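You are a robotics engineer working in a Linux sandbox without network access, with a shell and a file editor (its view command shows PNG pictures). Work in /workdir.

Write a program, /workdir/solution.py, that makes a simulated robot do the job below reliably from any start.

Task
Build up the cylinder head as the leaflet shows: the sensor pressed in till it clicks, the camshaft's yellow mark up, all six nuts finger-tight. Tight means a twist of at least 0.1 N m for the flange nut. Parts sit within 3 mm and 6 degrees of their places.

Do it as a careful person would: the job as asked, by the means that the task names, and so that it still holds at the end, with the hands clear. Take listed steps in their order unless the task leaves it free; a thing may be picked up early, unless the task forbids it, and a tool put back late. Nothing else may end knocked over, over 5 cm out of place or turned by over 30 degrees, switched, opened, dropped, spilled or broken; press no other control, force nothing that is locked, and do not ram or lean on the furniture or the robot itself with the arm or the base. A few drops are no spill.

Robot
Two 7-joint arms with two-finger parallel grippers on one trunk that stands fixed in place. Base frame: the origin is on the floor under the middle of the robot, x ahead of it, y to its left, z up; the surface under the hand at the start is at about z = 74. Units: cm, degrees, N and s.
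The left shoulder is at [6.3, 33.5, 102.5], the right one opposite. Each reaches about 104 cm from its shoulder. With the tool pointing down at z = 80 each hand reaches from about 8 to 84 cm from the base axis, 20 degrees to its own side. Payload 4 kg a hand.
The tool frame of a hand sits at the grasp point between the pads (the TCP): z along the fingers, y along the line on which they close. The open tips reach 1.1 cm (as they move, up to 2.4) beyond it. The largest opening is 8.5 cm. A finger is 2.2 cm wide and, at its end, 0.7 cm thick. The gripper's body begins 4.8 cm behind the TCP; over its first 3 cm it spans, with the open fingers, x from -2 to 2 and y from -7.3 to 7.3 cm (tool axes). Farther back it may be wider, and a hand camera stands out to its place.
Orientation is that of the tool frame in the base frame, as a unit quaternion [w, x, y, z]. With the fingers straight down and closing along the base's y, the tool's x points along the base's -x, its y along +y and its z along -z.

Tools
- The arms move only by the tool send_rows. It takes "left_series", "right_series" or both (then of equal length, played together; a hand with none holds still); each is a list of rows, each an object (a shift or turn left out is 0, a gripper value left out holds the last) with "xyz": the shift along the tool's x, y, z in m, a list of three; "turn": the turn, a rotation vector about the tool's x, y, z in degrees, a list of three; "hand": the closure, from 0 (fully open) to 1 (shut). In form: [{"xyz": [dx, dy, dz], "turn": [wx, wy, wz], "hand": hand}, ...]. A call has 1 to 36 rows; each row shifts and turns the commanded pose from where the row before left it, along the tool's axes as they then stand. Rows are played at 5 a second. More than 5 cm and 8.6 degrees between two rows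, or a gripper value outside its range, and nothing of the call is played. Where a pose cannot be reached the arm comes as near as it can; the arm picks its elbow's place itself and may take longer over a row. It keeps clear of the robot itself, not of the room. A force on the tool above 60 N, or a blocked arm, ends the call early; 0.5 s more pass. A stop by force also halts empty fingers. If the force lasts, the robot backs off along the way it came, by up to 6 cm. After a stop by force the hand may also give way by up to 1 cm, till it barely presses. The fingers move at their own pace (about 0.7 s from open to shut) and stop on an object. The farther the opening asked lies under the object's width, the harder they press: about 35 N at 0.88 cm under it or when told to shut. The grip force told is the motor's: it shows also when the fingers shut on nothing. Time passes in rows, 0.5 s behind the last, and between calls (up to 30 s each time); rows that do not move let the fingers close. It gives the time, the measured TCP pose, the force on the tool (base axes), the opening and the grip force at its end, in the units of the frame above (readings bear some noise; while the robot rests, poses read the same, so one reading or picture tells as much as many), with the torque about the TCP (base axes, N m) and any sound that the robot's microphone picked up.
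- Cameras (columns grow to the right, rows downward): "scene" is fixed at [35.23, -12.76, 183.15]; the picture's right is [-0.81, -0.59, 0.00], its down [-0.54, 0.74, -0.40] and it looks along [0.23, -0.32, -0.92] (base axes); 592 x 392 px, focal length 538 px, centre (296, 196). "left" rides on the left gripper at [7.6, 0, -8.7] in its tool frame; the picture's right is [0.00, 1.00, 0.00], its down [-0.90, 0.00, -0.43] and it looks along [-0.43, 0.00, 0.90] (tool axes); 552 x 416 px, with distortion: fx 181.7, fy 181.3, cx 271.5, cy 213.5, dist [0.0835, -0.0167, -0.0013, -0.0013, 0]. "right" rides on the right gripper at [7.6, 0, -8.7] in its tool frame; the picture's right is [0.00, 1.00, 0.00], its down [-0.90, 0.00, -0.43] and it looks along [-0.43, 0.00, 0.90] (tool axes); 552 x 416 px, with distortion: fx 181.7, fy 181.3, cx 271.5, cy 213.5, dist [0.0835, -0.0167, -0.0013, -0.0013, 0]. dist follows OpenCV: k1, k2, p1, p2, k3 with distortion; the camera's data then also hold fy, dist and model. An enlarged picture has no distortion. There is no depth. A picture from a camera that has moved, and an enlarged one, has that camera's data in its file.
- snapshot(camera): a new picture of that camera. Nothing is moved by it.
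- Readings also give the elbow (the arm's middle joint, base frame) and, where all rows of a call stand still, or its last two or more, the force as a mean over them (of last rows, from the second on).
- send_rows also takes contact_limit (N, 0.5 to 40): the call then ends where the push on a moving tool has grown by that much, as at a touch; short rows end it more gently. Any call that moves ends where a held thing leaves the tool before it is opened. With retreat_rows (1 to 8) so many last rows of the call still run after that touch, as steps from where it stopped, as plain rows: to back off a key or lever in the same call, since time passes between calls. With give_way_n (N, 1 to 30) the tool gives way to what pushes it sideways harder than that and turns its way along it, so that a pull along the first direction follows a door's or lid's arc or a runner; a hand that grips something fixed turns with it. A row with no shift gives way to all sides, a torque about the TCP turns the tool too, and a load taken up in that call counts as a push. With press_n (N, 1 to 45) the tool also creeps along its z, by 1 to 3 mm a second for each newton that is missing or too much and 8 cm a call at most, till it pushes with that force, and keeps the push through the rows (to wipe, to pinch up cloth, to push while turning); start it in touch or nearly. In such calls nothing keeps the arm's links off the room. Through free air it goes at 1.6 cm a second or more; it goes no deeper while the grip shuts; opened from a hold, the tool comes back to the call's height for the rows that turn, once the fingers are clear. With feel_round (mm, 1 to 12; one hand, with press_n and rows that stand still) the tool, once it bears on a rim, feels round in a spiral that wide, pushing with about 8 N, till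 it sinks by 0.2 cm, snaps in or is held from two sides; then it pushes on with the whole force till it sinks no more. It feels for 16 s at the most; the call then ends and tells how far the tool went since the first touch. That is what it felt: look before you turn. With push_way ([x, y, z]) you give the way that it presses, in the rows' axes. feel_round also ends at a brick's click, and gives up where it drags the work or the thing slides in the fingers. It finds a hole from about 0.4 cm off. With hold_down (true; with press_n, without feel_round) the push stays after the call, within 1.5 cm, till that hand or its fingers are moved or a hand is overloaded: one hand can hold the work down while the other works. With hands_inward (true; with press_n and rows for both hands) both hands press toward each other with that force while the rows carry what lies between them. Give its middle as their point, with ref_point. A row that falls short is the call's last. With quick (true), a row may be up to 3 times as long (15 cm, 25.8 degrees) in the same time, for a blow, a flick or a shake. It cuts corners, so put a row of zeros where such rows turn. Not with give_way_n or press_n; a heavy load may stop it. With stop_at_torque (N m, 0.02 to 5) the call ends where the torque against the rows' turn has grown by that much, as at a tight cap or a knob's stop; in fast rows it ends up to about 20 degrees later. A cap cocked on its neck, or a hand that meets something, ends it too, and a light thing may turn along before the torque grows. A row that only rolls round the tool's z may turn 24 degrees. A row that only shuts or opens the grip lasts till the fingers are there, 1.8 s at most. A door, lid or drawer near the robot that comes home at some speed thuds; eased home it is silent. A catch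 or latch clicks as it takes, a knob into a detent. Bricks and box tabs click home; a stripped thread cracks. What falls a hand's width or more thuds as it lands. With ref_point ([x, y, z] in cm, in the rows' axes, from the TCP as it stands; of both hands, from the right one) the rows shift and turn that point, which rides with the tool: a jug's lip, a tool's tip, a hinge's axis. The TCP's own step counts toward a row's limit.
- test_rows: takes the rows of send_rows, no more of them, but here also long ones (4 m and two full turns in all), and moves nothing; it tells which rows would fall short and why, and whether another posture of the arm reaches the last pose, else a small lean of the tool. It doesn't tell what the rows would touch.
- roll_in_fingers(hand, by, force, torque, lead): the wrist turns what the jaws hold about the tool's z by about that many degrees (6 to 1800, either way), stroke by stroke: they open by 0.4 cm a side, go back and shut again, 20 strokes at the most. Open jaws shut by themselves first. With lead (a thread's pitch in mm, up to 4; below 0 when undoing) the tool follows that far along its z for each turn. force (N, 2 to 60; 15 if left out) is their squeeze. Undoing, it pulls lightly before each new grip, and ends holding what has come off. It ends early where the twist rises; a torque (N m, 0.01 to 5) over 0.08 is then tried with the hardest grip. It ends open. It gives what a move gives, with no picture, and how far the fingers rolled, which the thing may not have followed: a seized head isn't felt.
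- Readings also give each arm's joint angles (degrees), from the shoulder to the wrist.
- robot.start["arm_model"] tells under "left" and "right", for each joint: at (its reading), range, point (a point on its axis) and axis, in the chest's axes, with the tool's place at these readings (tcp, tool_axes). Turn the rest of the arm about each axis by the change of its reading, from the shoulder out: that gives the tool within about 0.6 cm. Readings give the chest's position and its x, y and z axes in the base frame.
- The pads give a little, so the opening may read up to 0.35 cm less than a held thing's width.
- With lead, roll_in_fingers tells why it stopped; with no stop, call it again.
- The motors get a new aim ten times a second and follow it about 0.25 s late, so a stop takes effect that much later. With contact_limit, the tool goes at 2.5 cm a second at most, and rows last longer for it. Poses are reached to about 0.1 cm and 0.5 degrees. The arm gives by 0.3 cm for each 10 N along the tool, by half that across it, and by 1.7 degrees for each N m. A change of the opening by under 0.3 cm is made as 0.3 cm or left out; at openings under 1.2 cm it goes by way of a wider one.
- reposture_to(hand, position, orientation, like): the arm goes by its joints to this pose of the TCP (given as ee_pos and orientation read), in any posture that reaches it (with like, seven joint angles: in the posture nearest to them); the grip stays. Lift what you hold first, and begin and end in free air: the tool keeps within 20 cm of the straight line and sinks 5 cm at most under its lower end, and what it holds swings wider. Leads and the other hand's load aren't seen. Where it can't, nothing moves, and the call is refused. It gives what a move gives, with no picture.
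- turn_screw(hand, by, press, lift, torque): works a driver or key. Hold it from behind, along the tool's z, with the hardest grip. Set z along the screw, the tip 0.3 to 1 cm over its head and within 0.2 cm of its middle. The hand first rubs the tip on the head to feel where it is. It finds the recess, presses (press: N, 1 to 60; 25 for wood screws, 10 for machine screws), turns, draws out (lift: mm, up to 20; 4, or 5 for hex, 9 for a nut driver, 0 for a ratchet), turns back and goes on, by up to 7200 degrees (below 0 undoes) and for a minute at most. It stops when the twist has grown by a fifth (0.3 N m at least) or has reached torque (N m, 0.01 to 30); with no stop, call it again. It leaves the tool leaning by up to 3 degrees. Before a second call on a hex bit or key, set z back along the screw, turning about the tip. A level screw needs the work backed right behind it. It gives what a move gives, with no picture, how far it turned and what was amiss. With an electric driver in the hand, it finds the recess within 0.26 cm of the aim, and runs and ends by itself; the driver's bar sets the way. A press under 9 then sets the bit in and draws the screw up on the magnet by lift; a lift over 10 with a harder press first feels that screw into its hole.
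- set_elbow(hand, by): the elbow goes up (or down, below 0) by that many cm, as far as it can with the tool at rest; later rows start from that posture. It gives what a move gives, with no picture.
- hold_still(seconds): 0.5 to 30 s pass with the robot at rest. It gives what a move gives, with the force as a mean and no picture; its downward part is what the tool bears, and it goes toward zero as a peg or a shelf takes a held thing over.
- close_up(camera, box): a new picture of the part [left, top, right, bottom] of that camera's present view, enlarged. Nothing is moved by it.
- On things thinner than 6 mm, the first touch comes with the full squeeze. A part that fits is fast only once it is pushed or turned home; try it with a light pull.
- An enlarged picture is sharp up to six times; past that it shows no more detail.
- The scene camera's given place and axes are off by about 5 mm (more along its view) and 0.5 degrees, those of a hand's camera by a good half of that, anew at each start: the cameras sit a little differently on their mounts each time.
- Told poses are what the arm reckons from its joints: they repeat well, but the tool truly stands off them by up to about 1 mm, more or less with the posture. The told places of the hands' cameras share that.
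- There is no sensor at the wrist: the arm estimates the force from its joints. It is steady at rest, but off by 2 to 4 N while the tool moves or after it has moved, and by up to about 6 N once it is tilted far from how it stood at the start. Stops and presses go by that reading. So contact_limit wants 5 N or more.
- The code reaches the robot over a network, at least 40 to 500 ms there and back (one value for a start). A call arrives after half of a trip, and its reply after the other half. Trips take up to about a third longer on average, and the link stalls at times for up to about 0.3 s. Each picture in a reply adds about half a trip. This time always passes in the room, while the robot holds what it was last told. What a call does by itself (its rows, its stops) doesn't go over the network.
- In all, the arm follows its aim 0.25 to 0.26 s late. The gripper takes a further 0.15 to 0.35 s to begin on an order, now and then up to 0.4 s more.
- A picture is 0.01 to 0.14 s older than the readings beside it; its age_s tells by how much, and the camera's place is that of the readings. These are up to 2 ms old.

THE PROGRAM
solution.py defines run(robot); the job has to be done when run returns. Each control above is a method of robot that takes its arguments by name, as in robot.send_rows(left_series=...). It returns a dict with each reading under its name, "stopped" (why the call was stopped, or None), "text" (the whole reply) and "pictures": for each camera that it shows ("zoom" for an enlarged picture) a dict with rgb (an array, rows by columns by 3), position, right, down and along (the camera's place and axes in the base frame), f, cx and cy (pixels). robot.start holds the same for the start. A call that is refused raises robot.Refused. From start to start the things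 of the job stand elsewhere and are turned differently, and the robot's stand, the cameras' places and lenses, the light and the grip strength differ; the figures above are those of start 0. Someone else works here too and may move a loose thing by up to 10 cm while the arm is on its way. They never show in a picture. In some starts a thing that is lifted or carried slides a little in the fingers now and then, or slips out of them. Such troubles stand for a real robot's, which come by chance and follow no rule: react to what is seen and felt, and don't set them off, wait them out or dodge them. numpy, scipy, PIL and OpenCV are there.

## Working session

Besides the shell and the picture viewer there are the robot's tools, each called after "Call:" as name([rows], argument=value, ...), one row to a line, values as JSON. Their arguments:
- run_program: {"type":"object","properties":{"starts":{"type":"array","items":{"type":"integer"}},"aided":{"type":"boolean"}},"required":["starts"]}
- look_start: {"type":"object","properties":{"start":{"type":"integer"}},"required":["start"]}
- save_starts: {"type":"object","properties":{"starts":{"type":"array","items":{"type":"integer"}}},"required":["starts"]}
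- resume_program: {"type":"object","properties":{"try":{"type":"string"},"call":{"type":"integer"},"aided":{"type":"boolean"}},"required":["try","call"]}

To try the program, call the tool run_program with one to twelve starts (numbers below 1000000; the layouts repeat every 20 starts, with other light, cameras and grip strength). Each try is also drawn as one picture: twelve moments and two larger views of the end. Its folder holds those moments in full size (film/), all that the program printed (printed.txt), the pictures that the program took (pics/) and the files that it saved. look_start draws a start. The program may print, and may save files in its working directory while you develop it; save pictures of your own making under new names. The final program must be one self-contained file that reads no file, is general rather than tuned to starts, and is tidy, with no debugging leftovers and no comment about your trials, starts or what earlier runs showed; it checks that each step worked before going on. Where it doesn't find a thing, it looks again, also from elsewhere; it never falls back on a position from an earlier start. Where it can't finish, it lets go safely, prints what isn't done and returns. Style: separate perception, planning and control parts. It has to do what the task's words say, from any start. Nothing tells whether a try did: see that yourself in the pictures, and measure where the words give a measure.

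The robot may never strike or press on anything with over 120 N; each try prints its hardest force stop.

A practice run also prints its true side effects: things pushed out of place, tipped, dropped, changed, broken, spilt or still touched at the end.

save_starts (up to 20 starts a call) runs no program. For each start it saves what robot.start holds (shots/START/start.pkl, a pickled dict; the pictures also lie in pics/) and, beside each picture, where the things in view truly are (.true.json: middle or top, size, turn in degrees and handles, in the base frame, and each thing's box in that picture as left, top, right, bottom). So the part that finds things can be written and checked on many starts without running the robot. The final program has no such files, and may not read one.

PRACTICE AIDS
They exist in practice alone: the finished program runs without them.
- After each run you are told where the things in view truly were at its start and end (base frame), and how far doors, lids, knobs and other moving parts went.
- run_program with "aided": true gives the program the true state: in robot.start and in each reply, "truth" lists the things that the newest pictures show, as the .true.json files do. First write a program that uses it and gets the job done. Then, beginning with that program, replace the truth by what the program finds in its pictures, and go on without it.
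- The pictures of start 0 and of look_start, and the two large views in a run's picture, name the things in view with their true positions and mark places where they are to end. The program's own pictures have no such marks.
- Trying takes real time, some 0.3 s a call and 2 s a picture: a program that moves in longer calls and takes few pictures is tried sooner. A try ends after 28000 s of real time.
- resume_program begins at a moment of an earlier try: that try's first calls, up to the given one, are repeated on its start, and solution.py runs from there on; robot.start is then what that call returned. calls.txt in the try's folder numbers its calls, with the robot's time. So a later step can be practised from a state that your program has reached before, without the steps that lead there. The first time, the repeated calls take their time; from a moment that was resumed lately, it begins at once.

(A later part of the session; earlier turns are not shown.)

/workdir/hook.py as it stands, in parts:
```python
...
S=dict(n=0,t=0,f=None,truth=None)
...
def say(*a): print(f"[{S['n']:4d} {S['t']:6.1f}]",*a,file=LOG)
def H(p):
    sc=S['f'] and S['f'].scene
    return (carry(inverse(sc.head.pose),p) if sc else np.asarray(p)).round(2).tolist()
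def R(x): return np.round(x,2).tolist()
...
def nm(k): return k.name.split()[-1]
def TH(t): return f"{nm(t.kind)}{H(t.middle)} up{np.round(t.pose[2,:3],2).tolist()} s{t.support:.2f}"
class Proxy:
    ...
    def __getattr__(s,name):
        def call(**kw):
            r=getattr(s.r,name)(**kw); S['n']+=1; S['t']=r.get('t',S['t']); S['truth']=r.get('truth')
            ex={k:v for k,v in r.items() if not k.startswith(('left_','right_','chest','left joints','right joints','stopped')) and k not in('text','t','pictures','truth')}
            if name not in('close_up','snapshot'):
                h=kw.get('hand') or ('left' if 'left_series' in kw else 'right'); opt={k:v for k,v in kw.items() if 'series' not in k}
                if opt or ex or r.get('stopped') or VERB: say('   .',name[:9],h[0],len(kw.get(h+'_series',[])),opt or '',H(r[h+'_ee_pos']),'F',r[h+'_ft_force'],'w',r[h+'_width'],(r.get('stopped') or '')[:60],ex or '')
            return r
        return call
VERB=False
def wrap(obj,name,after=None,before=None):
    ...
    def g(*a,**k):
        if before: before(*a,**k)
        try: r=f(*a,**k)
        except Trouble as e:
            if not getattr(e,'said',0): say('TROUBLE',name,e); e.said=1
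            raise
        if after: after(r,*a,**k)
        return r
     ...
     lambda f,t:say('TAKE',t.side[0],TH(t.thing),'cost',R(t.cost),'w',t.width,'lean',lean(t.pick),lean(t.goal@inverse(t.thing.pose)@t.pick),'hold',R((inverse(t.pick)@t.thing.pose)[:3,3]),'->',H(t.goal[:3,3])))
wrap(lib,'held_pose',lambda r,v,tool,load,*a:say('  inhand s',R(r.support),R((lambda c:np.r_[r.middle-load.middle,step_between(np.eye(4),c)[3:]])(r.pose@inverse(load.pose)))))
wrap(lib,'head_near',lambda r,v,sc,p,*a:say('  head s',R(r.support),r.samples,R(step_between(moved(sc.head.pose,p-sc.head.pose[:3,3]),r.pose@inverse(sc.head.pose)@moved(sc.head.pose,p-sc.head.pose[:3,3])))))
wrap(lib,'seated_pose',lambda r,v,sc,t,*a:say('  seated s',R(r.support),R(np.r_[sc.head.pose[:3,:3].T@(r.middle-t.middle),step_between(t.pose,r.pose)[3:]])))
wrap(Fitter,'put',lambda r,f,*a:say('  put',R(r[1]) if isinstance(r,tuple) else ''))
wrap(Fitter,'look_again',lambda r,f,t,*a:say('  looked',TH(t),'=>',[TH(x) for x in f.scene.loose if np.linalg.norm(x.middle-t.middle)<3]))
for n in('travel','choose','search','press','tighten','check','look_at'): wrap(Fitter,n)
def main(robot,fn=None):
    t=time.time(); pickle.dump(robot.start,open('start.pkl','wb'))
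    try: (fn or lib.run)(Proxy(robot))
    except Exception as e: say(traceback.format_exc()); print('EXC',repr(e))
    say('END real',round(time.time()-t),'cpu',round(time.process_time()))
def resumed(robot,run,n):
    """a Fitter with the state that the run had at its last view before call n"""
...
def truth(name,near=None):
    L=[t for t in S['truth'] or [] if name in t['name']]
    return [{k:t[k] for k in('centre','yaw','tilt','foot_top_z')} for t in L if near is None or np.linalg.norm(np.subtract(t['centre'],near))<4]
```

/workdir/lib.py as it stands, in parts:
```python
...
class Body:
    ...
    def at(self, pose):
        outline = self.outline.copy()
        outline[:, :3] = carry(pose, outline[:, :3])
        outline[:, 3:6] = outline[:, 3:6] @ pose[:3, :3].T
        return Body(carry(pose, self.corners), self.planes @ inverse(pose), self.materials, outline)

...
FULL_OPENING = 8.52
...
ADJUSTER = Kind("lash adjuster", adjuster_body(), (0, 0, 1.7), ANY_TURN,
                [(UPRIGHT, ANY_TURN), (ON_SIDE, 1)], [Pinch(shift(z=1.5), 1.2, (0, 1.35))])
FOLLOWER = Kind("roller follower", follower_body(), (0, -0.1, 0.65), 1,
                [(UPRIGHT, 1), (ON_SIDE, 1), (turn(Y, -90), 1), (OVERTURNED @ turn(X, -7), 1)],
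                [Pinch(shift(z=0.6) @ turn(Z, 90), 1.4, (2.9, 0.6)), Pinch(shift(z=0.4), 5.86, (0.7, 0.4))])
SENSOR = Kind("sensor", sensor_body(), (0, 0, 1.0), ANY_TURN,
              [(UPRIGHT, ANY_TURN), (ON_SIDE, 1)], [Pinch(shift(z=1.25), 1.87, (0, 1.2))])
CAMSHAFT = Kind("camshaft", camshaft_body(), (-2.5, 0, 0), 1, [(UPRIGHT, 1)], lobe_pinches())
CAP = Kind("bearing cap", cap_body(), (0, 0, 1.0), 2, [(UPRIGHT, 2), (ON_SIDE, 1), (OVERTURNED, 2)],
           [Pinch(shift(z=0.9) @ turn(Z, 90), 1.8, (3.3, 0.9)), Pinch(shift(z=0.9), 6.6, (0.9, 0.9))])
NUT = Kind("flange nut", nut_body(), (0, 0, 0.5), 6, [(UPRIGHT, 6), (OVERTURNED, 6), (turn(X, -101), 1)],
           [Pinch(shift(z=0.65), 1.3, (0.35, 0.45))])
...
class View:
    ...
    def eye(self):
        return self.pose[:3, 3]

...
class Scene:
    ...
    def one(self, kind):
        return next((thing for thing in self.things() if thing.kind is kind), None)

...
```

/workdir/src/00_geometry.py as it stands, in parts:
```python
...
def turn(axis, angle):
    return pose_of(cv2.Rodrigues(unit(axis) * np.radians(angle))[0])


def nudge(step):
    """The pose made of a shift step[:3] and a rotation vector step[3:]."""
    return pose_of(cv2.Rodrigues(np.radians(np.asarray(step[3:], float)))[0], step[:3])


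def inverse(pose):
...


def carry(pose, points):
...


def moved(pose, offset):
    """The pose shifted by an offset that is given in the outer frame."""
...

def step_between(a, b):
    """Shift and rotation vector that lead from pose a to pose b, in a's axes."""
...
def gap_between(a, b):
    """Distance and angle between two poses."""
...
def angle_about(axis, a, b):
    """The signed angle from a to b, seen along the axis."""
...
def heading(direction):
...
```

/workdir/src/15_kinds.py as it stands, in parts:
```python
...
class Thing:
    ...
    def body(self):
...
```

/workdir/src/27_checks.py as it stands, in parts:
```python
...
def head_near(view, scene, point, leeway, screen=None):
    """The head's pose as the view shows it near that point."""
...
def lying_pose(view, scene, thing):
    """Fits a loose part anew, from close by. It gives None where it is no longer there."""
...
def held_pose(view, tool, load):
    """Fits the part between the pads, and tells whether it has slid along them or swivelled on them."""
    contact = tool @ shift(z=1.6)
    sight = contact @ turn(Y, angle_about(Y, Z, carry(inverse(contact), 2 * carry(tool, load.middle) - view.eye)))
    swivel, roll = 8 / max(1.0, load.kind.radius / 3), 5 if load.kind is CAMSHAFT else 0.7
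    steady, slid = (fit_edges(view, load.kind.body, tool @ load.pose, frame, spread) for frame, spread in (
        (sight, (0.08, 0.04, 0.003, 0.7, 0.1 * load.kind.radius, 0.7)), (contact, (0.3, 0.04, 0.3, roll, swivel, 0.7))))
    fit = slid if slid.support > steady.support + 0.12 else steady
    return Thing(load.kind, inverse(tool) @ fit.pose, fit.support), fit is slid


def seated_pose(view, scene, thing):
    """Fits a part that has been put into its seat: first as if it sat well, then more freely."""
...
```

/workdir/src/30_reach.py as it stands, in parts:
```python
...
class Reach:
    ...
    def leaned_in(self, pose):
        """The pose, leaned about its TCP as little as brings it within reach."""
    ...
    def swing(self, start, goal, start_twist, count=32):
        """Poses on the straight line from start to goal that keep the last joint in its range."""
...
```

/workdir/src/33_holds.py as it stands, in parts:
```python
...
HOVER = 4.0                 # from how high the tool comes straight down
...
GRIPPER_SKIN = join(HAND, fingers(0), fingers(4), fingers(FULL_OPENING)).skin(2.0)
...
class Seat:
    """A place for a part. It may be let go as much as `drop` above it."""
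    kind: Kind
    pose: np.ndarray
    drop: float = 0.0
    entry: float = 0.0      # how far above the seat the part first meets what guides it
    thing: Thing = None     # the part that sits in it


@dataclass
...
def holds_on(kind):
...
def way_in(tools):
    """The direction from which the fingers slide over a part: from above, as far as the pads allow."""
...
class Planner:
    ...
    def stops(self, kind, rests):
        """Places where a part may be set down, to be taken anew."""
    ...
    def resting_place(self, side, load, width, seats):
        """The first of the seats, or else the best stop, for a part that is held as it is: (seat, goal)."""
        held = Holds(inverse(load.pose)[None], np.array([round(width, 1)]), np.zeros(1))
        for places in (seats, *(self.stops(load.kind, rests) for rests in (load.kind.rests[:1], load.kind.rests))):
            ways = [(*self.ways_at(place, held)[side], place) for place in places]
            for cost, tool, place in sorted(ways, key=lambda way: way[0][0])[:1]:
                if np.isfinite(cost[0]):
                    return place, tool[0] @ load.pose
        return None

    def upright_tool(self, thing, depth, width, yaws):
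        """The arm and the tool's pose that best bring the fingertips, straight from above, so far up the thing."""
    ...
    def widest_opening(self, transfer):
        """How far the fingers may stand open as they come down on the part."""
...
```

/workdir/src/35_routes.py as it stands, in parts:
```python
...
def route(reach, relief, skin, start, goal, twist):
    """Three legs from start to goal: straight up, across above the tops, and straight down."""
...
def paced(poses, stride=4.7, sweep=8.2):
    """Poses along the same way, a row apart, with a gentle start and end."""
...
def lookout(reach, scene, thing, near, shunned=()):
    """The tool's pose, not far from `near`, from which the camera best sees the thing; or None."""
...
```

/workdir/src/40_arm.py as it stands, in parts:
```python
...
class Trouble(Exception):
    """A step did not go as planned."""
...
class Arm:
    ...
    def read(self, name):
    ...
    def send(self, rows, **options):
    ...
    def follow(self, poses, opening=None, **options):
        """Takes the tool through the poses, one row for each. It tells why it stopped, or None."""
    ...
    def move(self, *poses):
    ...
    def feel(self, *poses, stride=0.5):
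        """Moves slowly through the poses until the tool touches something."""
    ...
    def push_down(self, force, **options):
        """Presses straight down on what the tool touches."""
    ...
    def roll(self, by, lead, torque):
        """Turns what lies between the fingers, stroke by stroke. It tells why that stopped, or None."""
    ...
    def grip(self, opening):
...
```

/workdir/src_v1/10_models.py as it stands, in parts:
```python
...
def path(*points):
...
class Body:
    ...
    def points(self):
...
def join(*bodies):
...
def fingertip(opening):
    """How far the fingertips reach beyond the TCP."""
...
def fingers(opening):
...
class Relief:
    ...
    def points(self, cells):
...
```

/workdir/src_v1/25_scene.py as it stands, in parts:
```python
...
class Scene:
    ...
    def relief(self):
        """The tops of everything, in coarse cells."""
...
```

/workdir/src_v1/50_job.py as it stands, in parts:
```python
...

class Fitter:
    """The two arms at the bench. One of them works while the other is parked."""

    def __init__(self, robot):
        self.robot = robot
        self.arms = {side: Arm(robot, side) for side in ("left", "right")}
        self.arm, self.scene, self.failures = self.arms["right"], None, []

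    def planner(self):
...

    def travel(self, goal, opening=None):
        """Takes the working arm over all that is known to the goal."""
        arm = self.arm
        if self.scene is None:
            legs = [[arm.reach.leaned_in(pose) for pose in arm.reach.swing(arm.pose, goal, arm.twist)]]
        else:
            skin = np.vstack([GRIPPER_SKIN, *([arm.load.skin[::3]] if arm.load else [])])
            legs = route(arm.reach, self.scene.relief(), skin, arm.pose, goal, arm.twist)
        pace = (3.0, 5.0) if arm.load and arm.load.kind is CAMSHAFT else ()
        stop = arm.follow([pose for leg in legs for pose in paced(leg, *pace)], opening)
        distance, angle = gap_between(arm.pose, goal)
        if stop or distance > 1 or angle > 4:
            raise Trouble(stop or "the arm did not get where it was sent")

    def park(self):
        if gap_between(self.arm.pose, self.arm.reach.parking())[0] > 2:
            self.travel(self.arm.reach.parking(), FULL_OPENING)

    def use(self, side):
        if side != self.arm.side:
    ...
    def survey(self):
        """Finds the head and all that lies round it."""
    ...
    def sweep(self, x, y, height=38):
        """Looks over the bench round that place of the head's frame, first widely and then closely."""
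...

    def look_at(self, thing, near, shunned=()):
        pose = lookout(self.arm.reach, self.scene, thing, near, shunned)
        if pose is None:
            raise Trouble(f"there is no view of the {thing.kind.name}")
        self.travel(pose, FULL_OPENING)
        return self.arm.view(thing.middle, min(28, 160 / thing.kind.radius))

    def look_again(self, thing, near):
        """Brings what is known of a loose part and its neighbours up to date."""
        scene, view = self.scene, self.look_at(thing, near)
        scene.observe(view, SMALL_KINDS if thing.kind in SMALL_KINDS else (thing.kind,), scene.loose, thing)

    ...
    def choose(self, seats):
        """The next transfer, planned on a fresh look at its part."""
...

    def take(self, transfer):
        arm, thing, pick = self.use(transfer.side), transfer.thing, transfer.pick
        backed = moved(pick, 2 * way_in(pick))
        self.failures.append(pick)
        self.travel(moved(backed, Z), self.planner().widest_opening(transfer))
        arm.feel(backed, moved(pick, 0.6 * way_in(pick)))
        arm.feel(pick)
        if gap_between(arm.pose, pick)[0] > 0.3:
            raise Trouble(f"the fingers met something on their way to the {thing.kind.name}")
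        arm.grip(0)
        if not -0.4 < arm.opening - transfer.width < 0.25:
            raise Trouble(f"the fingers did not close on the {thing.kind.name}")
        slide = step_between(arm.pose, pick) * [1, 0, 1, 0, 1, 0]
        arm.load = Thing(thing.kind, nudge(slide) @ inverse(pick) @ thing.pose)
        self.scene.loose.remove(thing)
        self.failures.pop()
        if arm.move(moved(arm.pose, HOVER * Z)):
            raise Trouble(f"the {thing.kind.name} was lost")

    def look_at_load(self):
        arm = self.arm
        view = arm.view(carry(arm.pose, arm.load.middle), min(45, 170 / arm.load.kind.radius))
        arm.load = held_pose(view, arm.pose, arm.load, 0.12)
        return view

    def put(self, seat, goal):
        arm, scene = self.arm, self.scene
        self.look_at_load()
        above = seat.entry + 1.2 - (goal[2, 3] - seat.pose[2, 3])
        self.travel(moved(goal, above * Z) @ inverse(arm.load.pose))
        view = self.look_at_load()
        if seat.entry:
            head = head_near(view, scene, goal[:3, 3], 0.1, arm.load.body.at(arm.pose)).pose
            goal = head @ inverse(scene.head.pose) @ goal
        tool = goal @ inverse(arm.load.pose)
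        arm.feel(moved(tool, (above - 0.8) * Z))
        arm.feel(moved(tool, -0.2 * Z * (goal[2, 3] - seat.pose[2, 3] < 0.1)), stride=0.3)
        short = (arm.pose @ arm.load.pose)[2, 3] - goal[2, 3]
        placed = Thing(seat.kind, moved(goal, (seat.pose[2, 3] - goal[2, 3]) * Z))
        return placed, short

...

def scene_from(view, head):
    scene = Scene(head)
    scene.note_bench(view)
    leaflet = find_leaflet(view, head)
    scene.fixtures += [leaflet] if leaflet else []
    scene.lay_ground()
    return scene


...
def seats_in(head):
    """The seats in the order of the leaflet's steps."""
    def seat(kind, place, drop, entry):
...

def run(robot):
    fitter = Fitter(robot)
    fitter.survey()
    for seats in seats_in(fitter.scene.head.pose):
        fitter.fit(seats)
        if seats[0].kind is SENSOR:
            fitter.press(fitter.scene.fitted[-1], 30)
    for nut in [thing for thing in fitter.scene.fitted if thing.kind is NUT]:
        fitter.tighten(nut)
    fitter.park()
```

```bash
cd /workdir; cat > ed.py <<'E'
def sub(f,a,b):
    f='/workdir/src/'+f if '/' not in f else f
    s=open(f).read(); assert s.count(a)==1,(f,a,s.count(a)); open(f,'w').write(s.replace(a,b))
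def cut(f,a,b,new):
    f='/workdir/src/'+f if '/' not in f else f
    s=open(f).read(); i=s.index(a); j=s.index(b,i+1) if b else len(s); open(f,'w').write(s[:i]+new+s[j:])
E
python3 - <<'E'
from ed import *
sub('27_checks.py',"angle_about(Y, Z, carry(inverse(contact), 2 * carry(tool, load.middle) - view.eye)))","angle_about(Y, Z, load.middle - carry(inverse(tool), view.eye)))")
sub('33_holds.py',"    thing: Thing = None     # the part that sits in it\n","    thing: Thing = None     # the part that sits in it\n    fast: bool = False      # whether that part has been pressed or screwed home\n")
f='50_job.py'
cut(f,"    def travel(","    def park",'''    def travel(self, goal, opening=None):
        """Takes the working arm over all that is known to the goal."""
        arm, load = self.arm, self.arm.load
        pace = (3.0, 5.0) if load and load.kind is CAMSHAFT else ()
        for _ in range(3):
            if self.scene is None:
                legs = [[arm.reach.leaned_in(pose) for pose in arm.reach.swing(arm.pose, goal, arm.twist)]]
            else:
                skin = np.vstack([GRIPPER_SKIN, *([load.skin[::3]] if load else [])])
                legs = route(arm.reach, self.scene.relief(), skin, arm.pose, goal, arm.twist)
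            stop = arm.follow([pose for leg in legs for pose in paced(leg, *pace)], opening)
            if stop or arm.load is not load:
                raise Trouble(stop or f"the {load.kind.name} has slipped out")
            distance, angle = gap_between(arm.pose, legs[-1][-1])
            if distance < 0.6 and angle < 2.5:
                return
        raise Trouble("the arm did not get where it was sent")

''')
cut(f,"    def look_at(","    def look_again",'''    def look_at(self, thing, near, shunned=()):
        """A close view of the thing, by the working arm if it can have one."""
        for side in sorted(self.arms, key=lambda side: side != self.arm.side):
            pose = lookout(self.arms[side].reach, self.scene, thing, near, shunned)
            if pose is not None:
                self.use(side)
                self.travel(pose, FULL_OPENING)
                return self.arm.view(thing.middle, min(28, 160 / thing.kind.radius))
        raise Trouble(f"there is no view of the {thing.kind.name}")

''')
cut(f,"    def take(","def scene_from",'''    def take(self, transfer):
        """Grips the part, after a last look from just above it, and lifts it."""
        arm, thing = self.use(transfer.side), transfer.thing
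        hold, back = inverse(transfer.pick) @ thing.pose, way_in(transfer.pick)
        self.failures.append(transfer.pick)
        self.travel(moved(transfer.pick, 2 * back + Z), self.planner().widest_opening(transfer))
        pose = lying_pose(arm.view(carry(transfer.pick, 2 * Z), 35), self.scene, thing)
        if pose is None:
            raise Trouble(f"the {thing.kind.name} is not where it was")
        pick = pose @ inverse(hold)
        arm.feel(moved(pick, 2 * back), moved(pick, 0.6 * back))
        arm.feel(pick)
        if gap_between(arm.pose, pick)[0] > 0.3:
            raise Trouble(f"the fingers met something on their way to the {thing.kind.name}")
        arm.grip(0)
        if not -0.4 < arm.opening - transfer.width < 0.25:
            raise Trouble(f"the fingers did not close on the {thing.kind.name}")
        slide = step_between(arm.pose, pick) * [1, 0, 1, 0, 1, 0]
        arm.load = Thing(thing.kind, nudge(slide) @ hold)
        self.scene.loose.remove(thing)
        if arm.move(moved(arm.pose, HOVER * Z)) or not arm.load:
            raise Trouble(f"the {thing.kind.name} did not come up")
        self.failures.pop()

    def lower(self, place, goal):
        """Lowers the held part to its goal. It tells whether the part got near enough to be let go."""
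        arm, hold = self.arm, self.arm.load.pose

        def height():
            return (arm.pose @ hold)[2, 3] - place.pose[2, 3]

        tool, rise = goal @ inverse(hold), goal[2, 3] - place.pose[2, 3]
        arm.feel(moved(tool, (place.entry + 0.4 - rise) * Z))
        arm.feel(moved(tool, -0.2 * Z * (rise < 0.1)), stride=0.3)
        if height() > place.drop + 0.28 and place.entry and place.kind not in (FOLLOWER, CAMSHAFT):
            arm.push_down(10, feel_round=3)
        return height() < place.drop + 0.28

    def put(self, place, goal, seats):
        """Brings the held part to its goal and lets it go. If it slides in the fingers, it may go elsewhere."""
        arm, scene = self.arm, self.scene
        for _ in range(4):
            above = place.entry + 1.2 - (goal[2, 3] - place.pose[2, 3])
            self.travel(moved(goal, above * Z) @ inverse(arm.load.pose))
            view = arm.view(carry(arm.pose, arm.load.middle), min(45, 170 / place.kind.radius))
            arm.load, has_slid = held_pose(view, arm.pose, arm.load)
            if has_slid:
                place, goal = self.place_for_load(seats)
                continue
            head = head_near(view, scene, goal[:3, 3], 0.1, arm.load.body.at(arm.pose)).pose
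            if self.lower(place, head @ inverse(scene.head.pose) @ goal if place in seats else goal):
                break
            if arm.move(moved(arm.pose, 1.5 * Z)) or not arm.load:
                raise Trouble(f"the {place.kind.name} has slipped out")
        else:
            raise Trouble(f"the {place.kind.name} does not go into its place")
        self.let_go(place.kind.play)
        place.thing = Thing(place.kind, moved(goal, (place.pose[2, 3] - goal[2, 3]) * Z))
        (scene.fitted if place in seats else scene.loose).append(place.thing)
        return place

    def place_for_load(self, seats):
        arm = self.arm
        found = self.planner().resting_place(arm.side, arm.load, arm.opening, seats)
        if found is None:
            raise Trouble(f"there is no place to set the {arm.load.kind.name} down")
        return found

    def let_go(self, play):
        arm = self.arm
        arm.load = None
        arm.grip(arm.opening + play)
        backed = moved(arm.pose, 2 * way_in(arm.pose))
        arm.move(backed, moved(backed, 2 * Z))

    def back_off(self):
        """Takes the tool up and away from whatever went wrong."""
        arm = self.arm
        arm.send([{}] * 4)
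        if arm.load:
            arm.move(moved(arm.pose, HOVER * Z))
        else:
            self.let_go(1.0 if arm.read("gripper_force") > 5 else 0.0)

    # --- Making sure of a fitted part

    def inspect(self, seat):
        """How much too high the part stands in its seat. One that sits askew counts as loose again."""
        thing, eyes = seat.thing, []
        for _ in range(3):
            view = self.look_at(thing, self.arm.pose, eyes)
            seen = seated_pose(view, self.scene, thing)
            eyes.append(view.eye)
            off = step_between(thing.pose, seen.pose)
            askew = np.linalg.norm(off[:2]) > 0.22 or np.linalg.norm(off[3:5 if thing.kind.turns > 2 else 6]) > 4
            if seen.support > 0.55 and not askew:
                thing.pose = thing.pose @ turn(Z, off[5] * (thing.kind is NUT))
                return off[2]
            if seen.support > 0.55 and len(eyes) > 1:
                self.scene.loose.append(seen)
                break
        self.scene.fitted.remove(thing)
        seat.thing = None
        raise Trouble(f"the {thing.kind.name} does not sit in its place")

    def come_down_on(self, thing, height, width, yaws):
        """Brings the fingertips straight down to that height on the thing, or till they touch."""
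        found = self.planner().upright_tool(thing, height, width, yaws)
        if found is None:
            raise Trouble(f"the {thing.kind.name} cannot be reached from above")
        arm, tool = self.use(found[0]), found[1]
        self.travel(moved(tool, 2.5 * Z), 2 * width)
        arm.feel(moved(tool, 0.6 * Z))
        arm.feel(tool, stride=0.3)
        return arm

    def press(self, thing):
        """Presses the thing down with the shut fingers, harder and harder. It tells whether it clicked."""
        arm = self.come_down_on(thing, thing.kind.body.points[:, 2].max(), 0.0, range(0, 360, 15))
        arm.sounds.clear()
        for force in (20, 32, 45):
            if not arm.sounds:
                arm.push_down(force)
        arm.move(moved(arm.pose, HOVER * Z))
        return bool(arm.sounds)

    def screw_down(self, nut, proud):
        """Turns the nut with the fingers. It tells whether the twist came to what is asked."""
        arm = self.come_down_on(nut, 0.35 + max(proud, 0), 1.3, heading(nut.pose[:3, 0]) + np.arange(0, 360, 60))
        stop = None
        while not stop and carry(arm.pose, fingertip(1.3) * Z)[2] > nut.pose[2, 3] - NUT_TRAVEL + 0.25:
            stop = arm.roll(900, THREAD_LEAD, NUT_TORQUE)
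        arm.move(moved(arm.pose, HOVER * Z))
        return bool(stop) and "torque" in stop

    def secure(self, seat):
        """Checks a part that has been put in, and presses or screws it home where it has to be."""
        thing, proud = seat.thing, self.inspect(seat)
        for _ in range(3):
            if thing.kind is NUT:
                thing.pose = moved(thing.pose, (seat.pose[2, 3] + proud - thing.pose[2, 3]) * Z)
                tight = self.screw_down(thing, 0)
                thing.pose = moved(thing.pose, (seat.pose[2, 3] - NUT_TRAVEL - thing.pose[2, 3]) * Z)
                proud = self.inspect(seat) - NUT_TRAVEL
                seat.fast = tight and proud < 0.25 - NUT_TRAVEL
            elif thing.kind is SENSOR:
                clicked = self.press(thing)
                seat.fast = self.inspect(seat) < (0.3 if clicked else 0.12)
            elif proud < 0.25:
                return
            else:
                self.press(thing)
                proud = self.inspect(seat)
            if seat.fast:
                return
        raise Trouble(f"the {thing.kind.name} does not go home")

    # --- The job

    def build(self, steps):
        """Fills the seats step by step. After a mishap it takes stock and goes on."""
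        doubtful, scenes_of_mishaps, mishaps = [], [], 0
        while True:
            empty = next(filter(None, ([seat for seat in step if not seat.thing] for step in steps)), [])
            doubtful = [seat for seat in doubtful if seat.thing]
            try:
                if self.arm.load:
                    self.put(*self.place_for_load([]), [])
                elif scenes_of_mishaps:
                    self.sweep(*carry(inverse(self.scene.head.pose), scenes_of_mishaps.pop())[:2], 32)
                elif doubtful:
                    self.secure(doubtful[0])
                    doubtful.pop(0)
                elif empty:
                    transfer = self.choose(empty)
                    self.take(transfer)
                    place = self.put(transfer.seat, transfer.goal, empty)
                    if place in empty:
                        doubtful = [place] + [seat for seat in exposed(steps) if len(empty) == 1 and seat is not place]
                else:
                    return
            except Trouble as trouble:
                mishaps += 1
                print(f"Mishap: {trouble}.")
                scenes_of_mishaps, doubtful = [self.arm.pose[:3, 3]], exposed(steps)
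                self.back_off()
                if mishaps >= MOST_MISHAPS:
                    raise

    def stand_clear(self):
        """Sets down what is still held, and parks the working arm."""
        for action in (lambda: self.arm.load and self.put(*self.place_for_load([]), []), self.park):
            try:
                action()
            except Trouble:
                self.back_off()


def exposed(steps):
    """The filled seats whose parts could still be knocked out, and put back."""
    covers = {ADJUSTER: FOLLOWER, FOLLOWER: CAMSHAFT, CAMSHAFT: CAP, CAP: NUT}
    filled = [seat for step in steps for seat in step if seat.thing]
    return [seat for seat in filled if not seat.fast and all(other.kind is not covers.get(seat.kind) for other in filled)]


''')
sub(f,'''class Fitter:''','''NUT_TRAVEL = 0.7            # from where a nut rests on its thread down to the cap
THREAD_LEAD = 1.25          # mm
NUT_TORQUE = 0.2            # N m
MOST_MISHAPS = 25


class Fitter:''')
cut(f,"def run(robot)",None,'''def run(robot):
    fitter, steps = Fitter(robot), seats_in(np.eye(4))
    try:
        fitter.survey()
        steps = seats_in(fitter.scene.head.pose)
        fitter.build(steps)
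    except Trouble as trouble:
        undone = [seat.kind.name for step in steps for seat in step
                  if not seat.thing or (seat.kind in (SENSOR, NUT) and not seat.fast)]
        print(f"Giving up: {trouble}. Not done:", ", ".join(f"{undone.count(name)} x {name}" for name in dict.fromkeys(undone)))
    fitter.stand_clear()
''')
sub('33_holds.py',"        for places in (seats, *(self.stops(load.kind, rests) for rests in (load.kind.rests[:1], load.kind.rests))):\n",
"        for places in (seats, *(self.stops(load.kind, rests) for rests in (load.kind.rests[:1], load.kind.rests))):\n")
# hooks
f='/workdir/hook.py'
cut(f,"wrap(lib,'held_pose'","wrap(lib,'head_near'",'''def tr_near(p,kind):
    L=[t for t in S['truth'] or [] if t['name']==kind.name and 'centre' in t]
    return min(L,key=lambda t:np.linalg.norm(t['centre']-p)) if L else None
def held(r,v,tool,load):
    t,slid=r; b=t.kind.body.points; c=carry(t.pose,(b.min(0)+b.max(0))/2); T=tr_near(carry(tool,c),t.kind); ex=''
    if T is not None:
        d=carry(inverse(tool),T['centre'])-c
        if np.linalg.norm(d)<3: ex=f"true-fit {R(d)} tilt {T['tilt']}"
    say('  inhand',"SLID" if slid else '','s',R(t.support),R(np.r_[t.middle-load.middle,step_between(np.eye(4),t.pose@inverse(load.pose))[3:]]),ex)
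wrap(lib,'held_pose',held)
wrap(lib,'lying_pose',lambda r,v,sc,t:say('  lying',None if r is None else R(np.r_[sc.head.pose[:3,:3].T@(carry(r,t.kind.middle)-t.middle),step_between(t.pose,r)[3:]]),'s',R(S['fit'].support),S['fit'].samples))
wrap(lib,'fit_edges',lambda r,*a,**k:S.update(fit=r))
''')
cut(f,"wrap(Fitter,'put'","wrap(Fitter,'look_again'",'''wrap(Fitter,'lower',lambda r,f,p,g:say('  lower',r,f.arm.load and R(np.r_[f.scene.head.pose[:3,:3].T@((f.arm.pose@f.arm.load.pose)[:3,3]-g[:3,3])])))
wrap(Fitter,'put',lambda r,f,p,g,s:say('  PUT',nm(r.kind),'seat' if r in s else 'stop',H(r.pose[:3,3])))
wrap(Fitter,'sweep',lambda r,f,x,y,*a:say('  swept',R([x,y]),[TH(t) for t in f.scene.loose if np.linalg.norm(np.subtract(H(t.middle)[:2],(x,y)))<12] if a else ''))
''')
sub(f,"for n in('travel','choose','search','press','tighten','check','look_at'): wrap(Fitter,n)","for n in('travel','choose','search','press','screw_down','secure','inspect','look_at','come_down_on','place_for_load'): wrap(Fitter,n)\nwrap(Fitter,'back_off',lambda r,f:say('  backed off',H(f.arm.pose[:3,3]),'load',bool(f.arm.load)))")
sub(f,"                if opt or ex or r.get('stopped') or VERB:","                JT.append((h,r[h+'_ee_pos'],r[h+'_orientation'],r[h+'_joint angles'],r[h+'_elbow'])); ex.pop('stops so far',0); opt.pop('push_way',0)\n                if (opt and 'contact_limit' not in opt) or ex or r.get('stopped') or VERB:")
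sub(f,"VERB=False","VERB=False; JT=[]")
sub(f,"    say('END real'","    pickle.dump(JT,open('joints.pkl','wb'))\n    say('END real'")
E
./build.sh; cat t4.py
```

```text
from t3 import *
def seats_of(H):
    S=lambda k,x,y,z,d=0,e=0: Seat(k,H@shift(x,y,z),d,e)
    return [[S(ADJUSTER,x,BORE_Y,5.0,1.5) for x in VALVE_X],[S(FOLLOWER,x,0,8.2) for x in VALVE_X],[S(SENSOR,*BOSS,BOSS_TOP,.8)],[S(CAMSHAFT,0,0,CAM_AXIS)],
      [S(CAP,x,0,CAM_AXIS,1.5) for x in TOWER_X],[S(NUT,x,y,13.8) for x in TOWER_X for y in both(STUD_Y)]]
if __name__=='__main__':
    for k in (*SMALL_KINDS,CAMSHAFT):
        t=time.time(); h=holds_on(k); print(k.name,len(h.costs),round(time.time()-t,1),h.costs.min().round(2),h.costs.max().round(2),len(finger_skin(h.widths[0])),len(HAND_SKIN))
    for s in map(int,sys.argv[1:]):
        sc=survey(s)[0]; st=pickle.load(open(f'shots/{s%20}/start.pkl','rb')); R={a:Reach(st,a) for a in('left','right')}; side='left'; print('==',s)
        for seats in seats_of(sc.head.pose):
            while seats:
                t=time.time(); P=Planner(sc,R,[]); TH=[th for th in sc.loose if th.kind is seats[0].kind]
                o=TH and P.next_transfer(TH,seats,side)
                if not o: print('NONE',seats[0].kind.name,[(carry(inverse(sc.head.pose),x.middle).round(0),x.pose[2,:3].round(1)) for x in TH]); break
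                side=o.side; L=lambda T:round(float(angle_between(T[:3,2],-Z))); st=not any(o.seat is x for x in seats)
                if st or o.cost>3.5: print(f'{o.thing.kind.name[-8:]:8}',carry(inverse(sc.head.pose),o.thing.middle).round(0),o.thing.pose[2,:3].round(1),side[0],round(o.cost,2),o.width,L(o.pick),L(o.goal@inverse(o.thing.pose)@o.pick),step_between(o.pick,o.thing.pose)[:3].round(2),round(time.time()-t,1),st and (carry(inverse(sc.head.pose),o.goal[:3,3]).round(1),o.goal[2,:3].round(1)))
                if st: o.thing.pose=o.goal; continue
                sc.loose.remove(o.thing); sc.fitted.append(Thing(o.thing.kind,o.seat.pose)); seats[:]=[x for x in seats if x is not o.seat]
```

```bash
cd /workdir; cat > solution.py <<'E'
import sys; sys.path.insert(0,'/workdir')
import hook
from hook import *
def exp(robot):
    f=resumed(robot,'016_start10',203); arm=f.arm; sc=f.scene
    h=holds_on(CAMSHAFT); h.costs[h.tools[:,0,3]<0]+=5
    steps=seats_in(sc.head.pose)
    f.build(steps[3:4])
    say(truth('camshaft'))
    f.build(steps[4:5]); f.build([steps[5][:2]]); say(truth('camshaft'),truth('nut'))
def run(robot): hook.main(robot,exp)
E
```

```text
(no output)
```

Call:
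resume_program(try="016_start10", call=203, aided=true)

```text
start 10: the program ran to its end; ended at 951 s after 185 calls; force stops 0; side effects: none; picture: runs/018_start10/film.png
truly, at the start (base frame, cm): lash adjuster middle [77.8, -5.8, 75.8], turned 122.0 degrees; roller follower middle [64.2, -15.0, 75.8], turned 73.0 degrees; lash adjuster middle [48.0, -26.0, 75.8], turned -6.0 degrees; roller follower middle [72.3, -48.0, 74.9], turned -180.0 degrees; lash adjuster middle [51.4, -56.1, 75.8], turned 97.0 degrees; roller follower middle [87.4, -31.6, 74.9], turned 79.0 degrees; lash adjuster middle [81.9, -23.4, 75.8], turned -166.0 degrees; roller follower middle [63.2, -45.2, 74.9], turned 151.0 degrees; camshaft middle [36.0, -59.0, 78.1], turned 122.0 degrees; bearing cap middle [38.9, -37.0, 74.9], turned -45.0 degrees; bearing cap middle [56.9, -59.8, 74.9], turned -91.0 degrees; bearing cap middle [28.1, -73.9, 74.9], turned 148.0 degrees; flange nut middle [15.9, -59.9, 74.6], turned 138.0 degrees; flange nut middle [14.9, -73.0, 74.6], turned -132.0 degrees; flange nut middle [32.9, -42.1, 74.6], turned -170.0 degrees; flange nut middle [28.4, -85.7, 74.6], turned 144.0 degrees
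truly, at the end (base frame, cm): roller follower middle [48.7, -44.6, 83.1], turned -135.0 degrees; lash adjuster middle [54.7, -35.6, 80.8], turned 27.0 degrees; roller follower middle [56.2, -37.1, 83.1], turned -135.0 degrees; lash adjuster middle [52.2, -38.1, 80.8], turned -173.0 degrees; roller follower middle [46.3, -47.0, 83.1], turned -135.0 degrees; roller follower middle [53.7, -39.6, 83.1], turned -135.0 degrees; camshaft middle [52.2, -41.2, 85.3], turned -135.0 degrees; bearing cap middle [51.3, -42.1, 86.2], turned 45.0 degrees; bearing cap middle [43.8, -49.5, 86.2], turned -136.0 degrees; bearing cap middle [58.7, -34.6, 86.2], turned -135.0 degrees; flange nut middle [15.9, -59.9, 74.6], turned 138.0 degrees; flange nut middle [63.9, -43.1, 74.8], turned -110.0 degrees; flange nut middle [32.9, -42.1, 74.6], turned -170.0 degrees; flange nut middle [60.4, -36.3, 87.6], turned -14.0 degrees; flange nut middle [57.0, -33.0, 87.6], turned 95.0 degrees; camshaft sensor middle [48.3, -51.5, 83.4], turned -28.0 degrees
Mishap: the flange nut does not sit in its place.
Mishap: the flange nut does not sit in its place.
```

```bash
cd /workdir; cut -c1-230 runs/018_start10/log.txt | head -90
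```

```text
[ 205  329.9]   looked camshaft[23.03, 2.27, 3.9] up[-0.0, 0.01, 1.0] s0.72 => ['camshaft[22.93, 2.29, 3.98] up[-0.0, 0.0, 1.0] s0.82']
[ 205  329.9] TAKE r camshaft[22.93, 2.29, 3.98] up[-0.0, 0.0, 1.0] s0.82 cost 3.06 w 1.9 lean 0 0 hold [5.25, 0.0, 1.24] -> [-0.0, -0.0, 11.3]
[ 207  333.9]   lying [0.05, -0.06, 0.01, 0.0, -0.09, 0.1] s 0.92 397
[ 211  339.9]   held w 1.88 F [-0.5, -1.0, -6.6] M [0.65, 0.13, -0.14]
[ 213  345.7]   inhand  s 0.82 [-0.05, 0.03, 0.71, 0.18, -5.23, 0.24] true-fit [0.15, 0.0, -0.0] tilt 6
[ 213  345.7]   head s 0.86 508 [-0.08, -0.03, -0.01, 0.0, -0.0, 0.01]
[ 215  351.8]   lower True [0.01, -0.07, -0.08]
[ 217  354.6]   PUT camshaft seat [0.0, 0.0, 11.3]
[ 219  357.0]   seated s 0.75 [-0.09, -0.04, -0.16, 0.39, -0.0, -0.04]
[ 219  357.0] [{'centre': [52.1, -41.2, 85.3], 'yaw': -135.0, 'tilt': 0, 'foot_top_z': [82.0, 88.6]}, {'centre': [48.3, -51.5, 83.4], 'yaw': -28.0, 'tilt': 0, 'foot_top_z': [80.8, 86.0]}, {'centre': [35.3, -58.0, 76.2], 'yaw': 123
[ 221  360.8]   looked cap[8.67, 16.3, 0.98] up[0.0, 0.0, 1.0] s0.91 => ['cap[8.52, 16.47, 0.95] up[-0.0, -0.0, 1.0] s0.90']
[ 221  360.8] TAKE r cap[8.52, 16.47, 0.95] up[-0.0, -0.0, 1.0] s0.90 cost 1.16 w 1.8 lean 0 0 hold [0.0, -0.0, 3.64] -> [10.5, 0.0, 11.46]
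[ 223  363.9]   lying [-0.02, -0.01, -0.0, -0.01, 0.0, 0.01] s 0.81 138
[ 227  369.9]   held w 1.8 F [0.5, -0.6, -1.6] M [0.09, -0.03, -0.04]
[ 229  372.6]   inhand SLID s 0.94 [-0.08, 0.0, 0.16, -0.03, -0.99, -0.17] true-fit [0.13, -0.15, -0.26] tilt 0
[ 231  374.3]   inhand  s 0.93 [-0.0, 0.0, -0.0, -0.11, -0.02, -0.02] true-fit [0.07, -0.15, -0.26] tilt 1
[ 231  374.3]   head s 0.85 158 [-0.04, -0.08, -0.01, 0.0, 0.0, -0.17]
[ 233  379.2]   lower True [-0.01, -0.08, -0.22]
[ 235  381.6]   PUT cap seat [10.5, 0.0, 11.3]
[ 237  384.5]   seated s 0.84 [0.04, -0.07, -0.15, -0.41, 0.23, -0.27]
[ 239  387.7]   looked cap[38.9, 5.98, 0.95] up[-0.0, 0.0, 1.0] s0.94 => ['cap[38.84, 5.95, 0.93] up[0.0, 0.0, 1.0] s0.84']
[ 239  387.7] TAKE r cap[38.84, 5.95, 0.93] up[0.0, 0.0, 1.0] s0.84 cost 1.18 w 6.6 lean 0 0 hold [0.0, -0.0, 2.2] -> [-10.5, -0.0, 11.3]
[ 241  390.3]   lying [-0.04, 0.03, -0.0, -0.0, -0.01, -0.22] s 0.76 163
[ 245  396.7]   held w 6.6 F [0.2, -0.9, -1.3] M [0.18, 0.02, -0.09]
[ 247  400.5]   inhand SLID s 0.89 [-0.14, -0.0, 0.1, -0.14, -0.57, -0.06] true-fit [0.23, -0.03, -0.24] tilt 0
[ 249  402.2]   inhand  s 0.85 [0.0, 0.0, 0.0, -0.09, 0.01, -0.12] true-fit [0.23, -0.02, -0.23] tilt 1
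[ 249  402.2]   head s 0.85 496 [-0.08, 0.0, 0.02, 0.02, 0.0, 0.07]
[ 251  407.1]   lower True [0.04, -0.08, -0.19]
[ 253  410.0]   PUT cap seat [-10.5, 0.0, 11.3]
[ 255  412.5]   seated s 0.87 [-0.28, 0.06, -0.4, 1.57, 0.51, -0.07]
[ 257  415.0]   seated s 0.79 [-0.14, 0.03, -0.15, -0.12, -0.54, 0.05]
[ 259  419.2]   looked cap[5.18, -12.36, 0.96] up[-0.0, -0.0, 1.0] s0.87 => ['cap[5.12, -12.44, 0.93] up[0.0, -0.0, 1.0] s0.81']
[ 259  419.2] TAKE r cap[5.12, -12.44, 0.93] up[0.0, -0.0, 1.0] s0.81 cost 1.57 w 6.6 lean 0 0 hold [0.5, 0.0, 2.2] -> [0.0, 0.0, 11.3]
[ 261  421.5]   lying [-0.02, 0.02, -0.0, -0.0, -0.01, -0.03] s 0.69 163
[ 265  428.1]   held w 6.6 F [-0.5, -0.9, -0.9] M [0.28, -0.12, -0.07]
[ 267  431.7]   inhand SLID s 0.94 [-0.13, 0.0, 0.11, -0.45, -0.19, -0.01] true-fit [0.22, -0.04, -0.16] tilt 0
[ 269  433.4]   inhand  s 0.95 [-0.0, -0.0, -0.0, -0.01, -0.08, -0.01] true-fit [0.22, -0.01, -0.2] tilt 0
[ 269  433.4]   head s 0.87 349 [-0.1, -0.03, -0.0, 0.01, 0.0, 0.1]
[ 271  438.3]   lower True [0.04, -0.02, -0.19]
[ 273  440.6]   PUT cap seat [0.0, 0.0, 11.3]
[ 275  442.8]   seated s 0.92 [-0.1, 0.04, -0.1, -0.6, -0.89, -0.17]
[ 277  445.7]   seated s 0.77 [-0.19, -0.0, -0.1, -0.55, -0.25, 0.18]
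[ 279  448.6]   seated s 0.83 [-0.04, -0.06, -0.16, -0.4, 0.95, -0.23]
[ 281  452.7]   looked nut[47.59, -3.99, 0.49] up[-0.0, 0.0, 1.0] s0.90 => ['nut[47.49, -4.02, 0.49] up[-0.0, 0.0, 1.0] s0.86']
[ 281  452.7] TAKE r nut[47.49, -4.02, 0.49] up[-0.0, 0.0, 1.0] s0.86 cost 1.01 w 1.3 lean 0 0 hold [-0.0, -0.0, 2.8] -> [-10.5, 2.4, 13.8]
[ 283  455.8]   lying [0.0, 0.03, -0.0, 0.0, -0.0, 1.08] s 0.82 146
[ 287  461.5]   held w 1.27 F [0.4, -1.0, 0.4] M [0.16, 0.04, -0.05]
[ 289  465.6]   inhand SLID s 0.89 [-0.34, -0.01, 0.41, -0.2, -2.96, 0.12] true-fit [0.35, -0.2, -0.45] tilt 0
[ 291  467.3]   inhand  s 0.92 [0.0, 0.0, 0.0, -0.48, -0.0, 0.01] true-fit [0.41, -0.1, -0.48] tilt 3
[ 291  467.3]   head s 0.83 273 [-0.07, -0.01, -0.02, 0.0, -0.0, 0.12]
[ 293  470.6]   lower True [-0.05, 0.0, 0.18]
[ 295  473.4]   PUT nut seat [-10.5, 2.4, 13.8]
[ 297  476.1]   seated s 0.38 [-0.01, 0.21, -0.19, 7.08, 0.33, 2.03]
[ 299  478.8]   seated s 0.24 [-0.13, 0.27, -0.07, -4.51, -2.44, -1.79]
[ 301  481.7]   seated s 0.39 [0.13, -0.03, 0.15, 1.38, -2.98, 1.66]
[ 301  481.7] TROUBLE inspect the flange nut does not sit in its place
[ 304  485.3]   backed off [-8.92, -3.39, 25.56] load False
[ 307  487.4]   swept [-8.48, -2.94] []
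[ 309  492.4]   looked nut[47.02, 14.53, 0.49] up[0.0, -0.0, 1.0] s0.81 => ['nut[46.92, 14.44, 0.49] up[0.0, -0.0, 1.0] s0.84']
[ 309  492.4] TAKE r nut[46.92, 14.44, 0.49] up[0.0, -0.0, 1.0] s0.84 cost 1.01 w 1.3 lean 0 0 hold [0.0, -0.0, 2.8] -> [-10.5, 2.4, 13.8]
[ 311  495.2]   lying [-0.02, -0.0, -0.0, 0.0, 0.0, -0.98] s 0.76 144
[ 315  501.2]   held w 1.27 F [-0.1, -1.9, 0.0] M [0.36, -0.09, -0.1]
[ 317  505.2]   inhand SLID s 0.89 [-0.25, -0.0, 0.41, -0.12, -2.87, -0.0] true-fit [0.3, -0.11, -0.48] tilt 0
[ 319  506.9]   inhand  s 0.89 [0.0, 0.01, 0.0, -0.22, -0.0, 0.02] true-fit [0.29, -0.16, -0.46] tilt 3
[ 319  506.9]   head s 0.84 277 [-0.06, -0.01, -0.02, 0.01, 0.0, 0.05]
[ 321  510.3]    . send_rows r 6 {'contact_limit': 6.0} [-10.56, 2.44, 17.26] F [-0.7, -2.2, 0.5] w 1.27 stopped in row 6 (right hand): the force on the tool changed 
[ 321  510.3]   lower True [0.01, 0.01, 0.21]
[ 323  512.6]   PUT nut seat [-10.5, 2.4, 13.8]
[ 325  515.4]   seated s 0.26 [-0.12, 0.14, -0.16, -1.48, -3.16, 2.56]
[ 327  518.1]   seated s 0.3 [-0.09, -0.03, -0.05, 4.55, 4.79, -0.03]
[ 329  521.0]   seated s 0.37 [0.15, 0.03, -0.12, -4.13, 1.26, -1.94]
[ 329  521.0] TROUBLE inspect the flange nut does not sit in its place
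[ 332  524.4]   backed off [-6.29, -1.9, 25.54] load False
[ 335  526.6]   swept [-6.81, -2.02] ['nut[-8.2, 9.62, 0.76] up[0.01, -0.97, -0.22] s0.82']
[ 337  530.9]   looked nut[39.04, -3.32, 0.46] up[-0.0, 0.0, 1.0] s0.88 => ['nut[39.0, -3.31, 0.49] up[0.0, 0.0, 1.0] s0.89']
[ 337  530.9] TAKE r nut[39.0, -3.31, 0.49] up[0.0, 0.0, 1.0] s0.89 cost 1.04 w 1.3 lean 0 0 hold [0.0, 0.0, 2.8] -> [-10.5, 2.4, 13.8]
[ 339  534.0]   lying [-0.01, 0.02, -0.0, 0.0, -0.0, -0.12] s 0.87 143
[ 343  539.9]   held w 1.27 F [0.1, -0.3, -0.2] M [0.14, -0.05, -0.2]
[ 345  543.8]   inhand  s 0.8 [-0.05, 0.01, -0.03, -0.2, -0.0, -0.17] true-fit [0.08, -0.13, -0.07] tilt 0
[ 345  543.8]   head s 0.85 283 [-0.02, -0.03, -0.02, 0.0, 0.0, 0.11]
[ 347  547.0]   lower True [-0.06, -0.06, 0.06]
[ 349  549.8]   PUT nut seat [-10.5, 2.4, 13.8]
[ 351  552.3]   seated s 0.85 [-0.02, -0.03, 0.0, 0.72, -2.25, 0.38]
[ 355  620.0]    . roll_in_f r 0 {'hand': 'right', 'by': 900, 'lead': 1.25, 'torque': 0.2} [-10.64, 2.3, 16.5] F [-0.6, -0.4, 0.1] w 2.12  {'fingers rolled': 900.0, 'strokes': 6}
[ 356  690.3]    . roll_in_f r 0 {'hand': 'right', 'by': 900, 'lead': 1.25, 'torque': 0.2} [-10.64, 2.35, 16.27] F [-0.4, 0.5, 0.4] w 2.12  {'fingers rolled': 900.0, 'strokes': 6}
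[ 357  729.0]    . roll_in_f r 0 {'hand': 'right', 'by': 900, 'lead': 1.25, 'torque': 0.2} [-10.57, 2.29, 16.21] F [-0.7, -0.3, 1.1] w 2.12 the twist at the wrist rose to the torque asked for {'fingers rolled': 322.0, 'strokes': 4
[ 360  733.7]   seated s 0.86 [-0.02, -0.04, 0.17, 1.85, 0.46, 0.5]
[ 362  737.8]   looked nut[33.44, -12.92, 0.5] up[-0.0, 0.0, 1.0] s0.91 => ['nut[33.31, -12.97, 0.49] up[0.0, 0.0, 1.0] s0.84']
[ 362  737.8] TAKE r nut[33.31, -12.97, 0.49] up[0.0, 0.0, 1.0] s0.84 cost 1.25 w 1.3 lean 15 15 hold [0.67, 0.0, 2.86] -> [-10.5, -2.4, 13.8]
[ 364  741.2]   lying [0.04, 0.04, -0.0, 0.0, 0.0, -0.3] s 0.82 142
```

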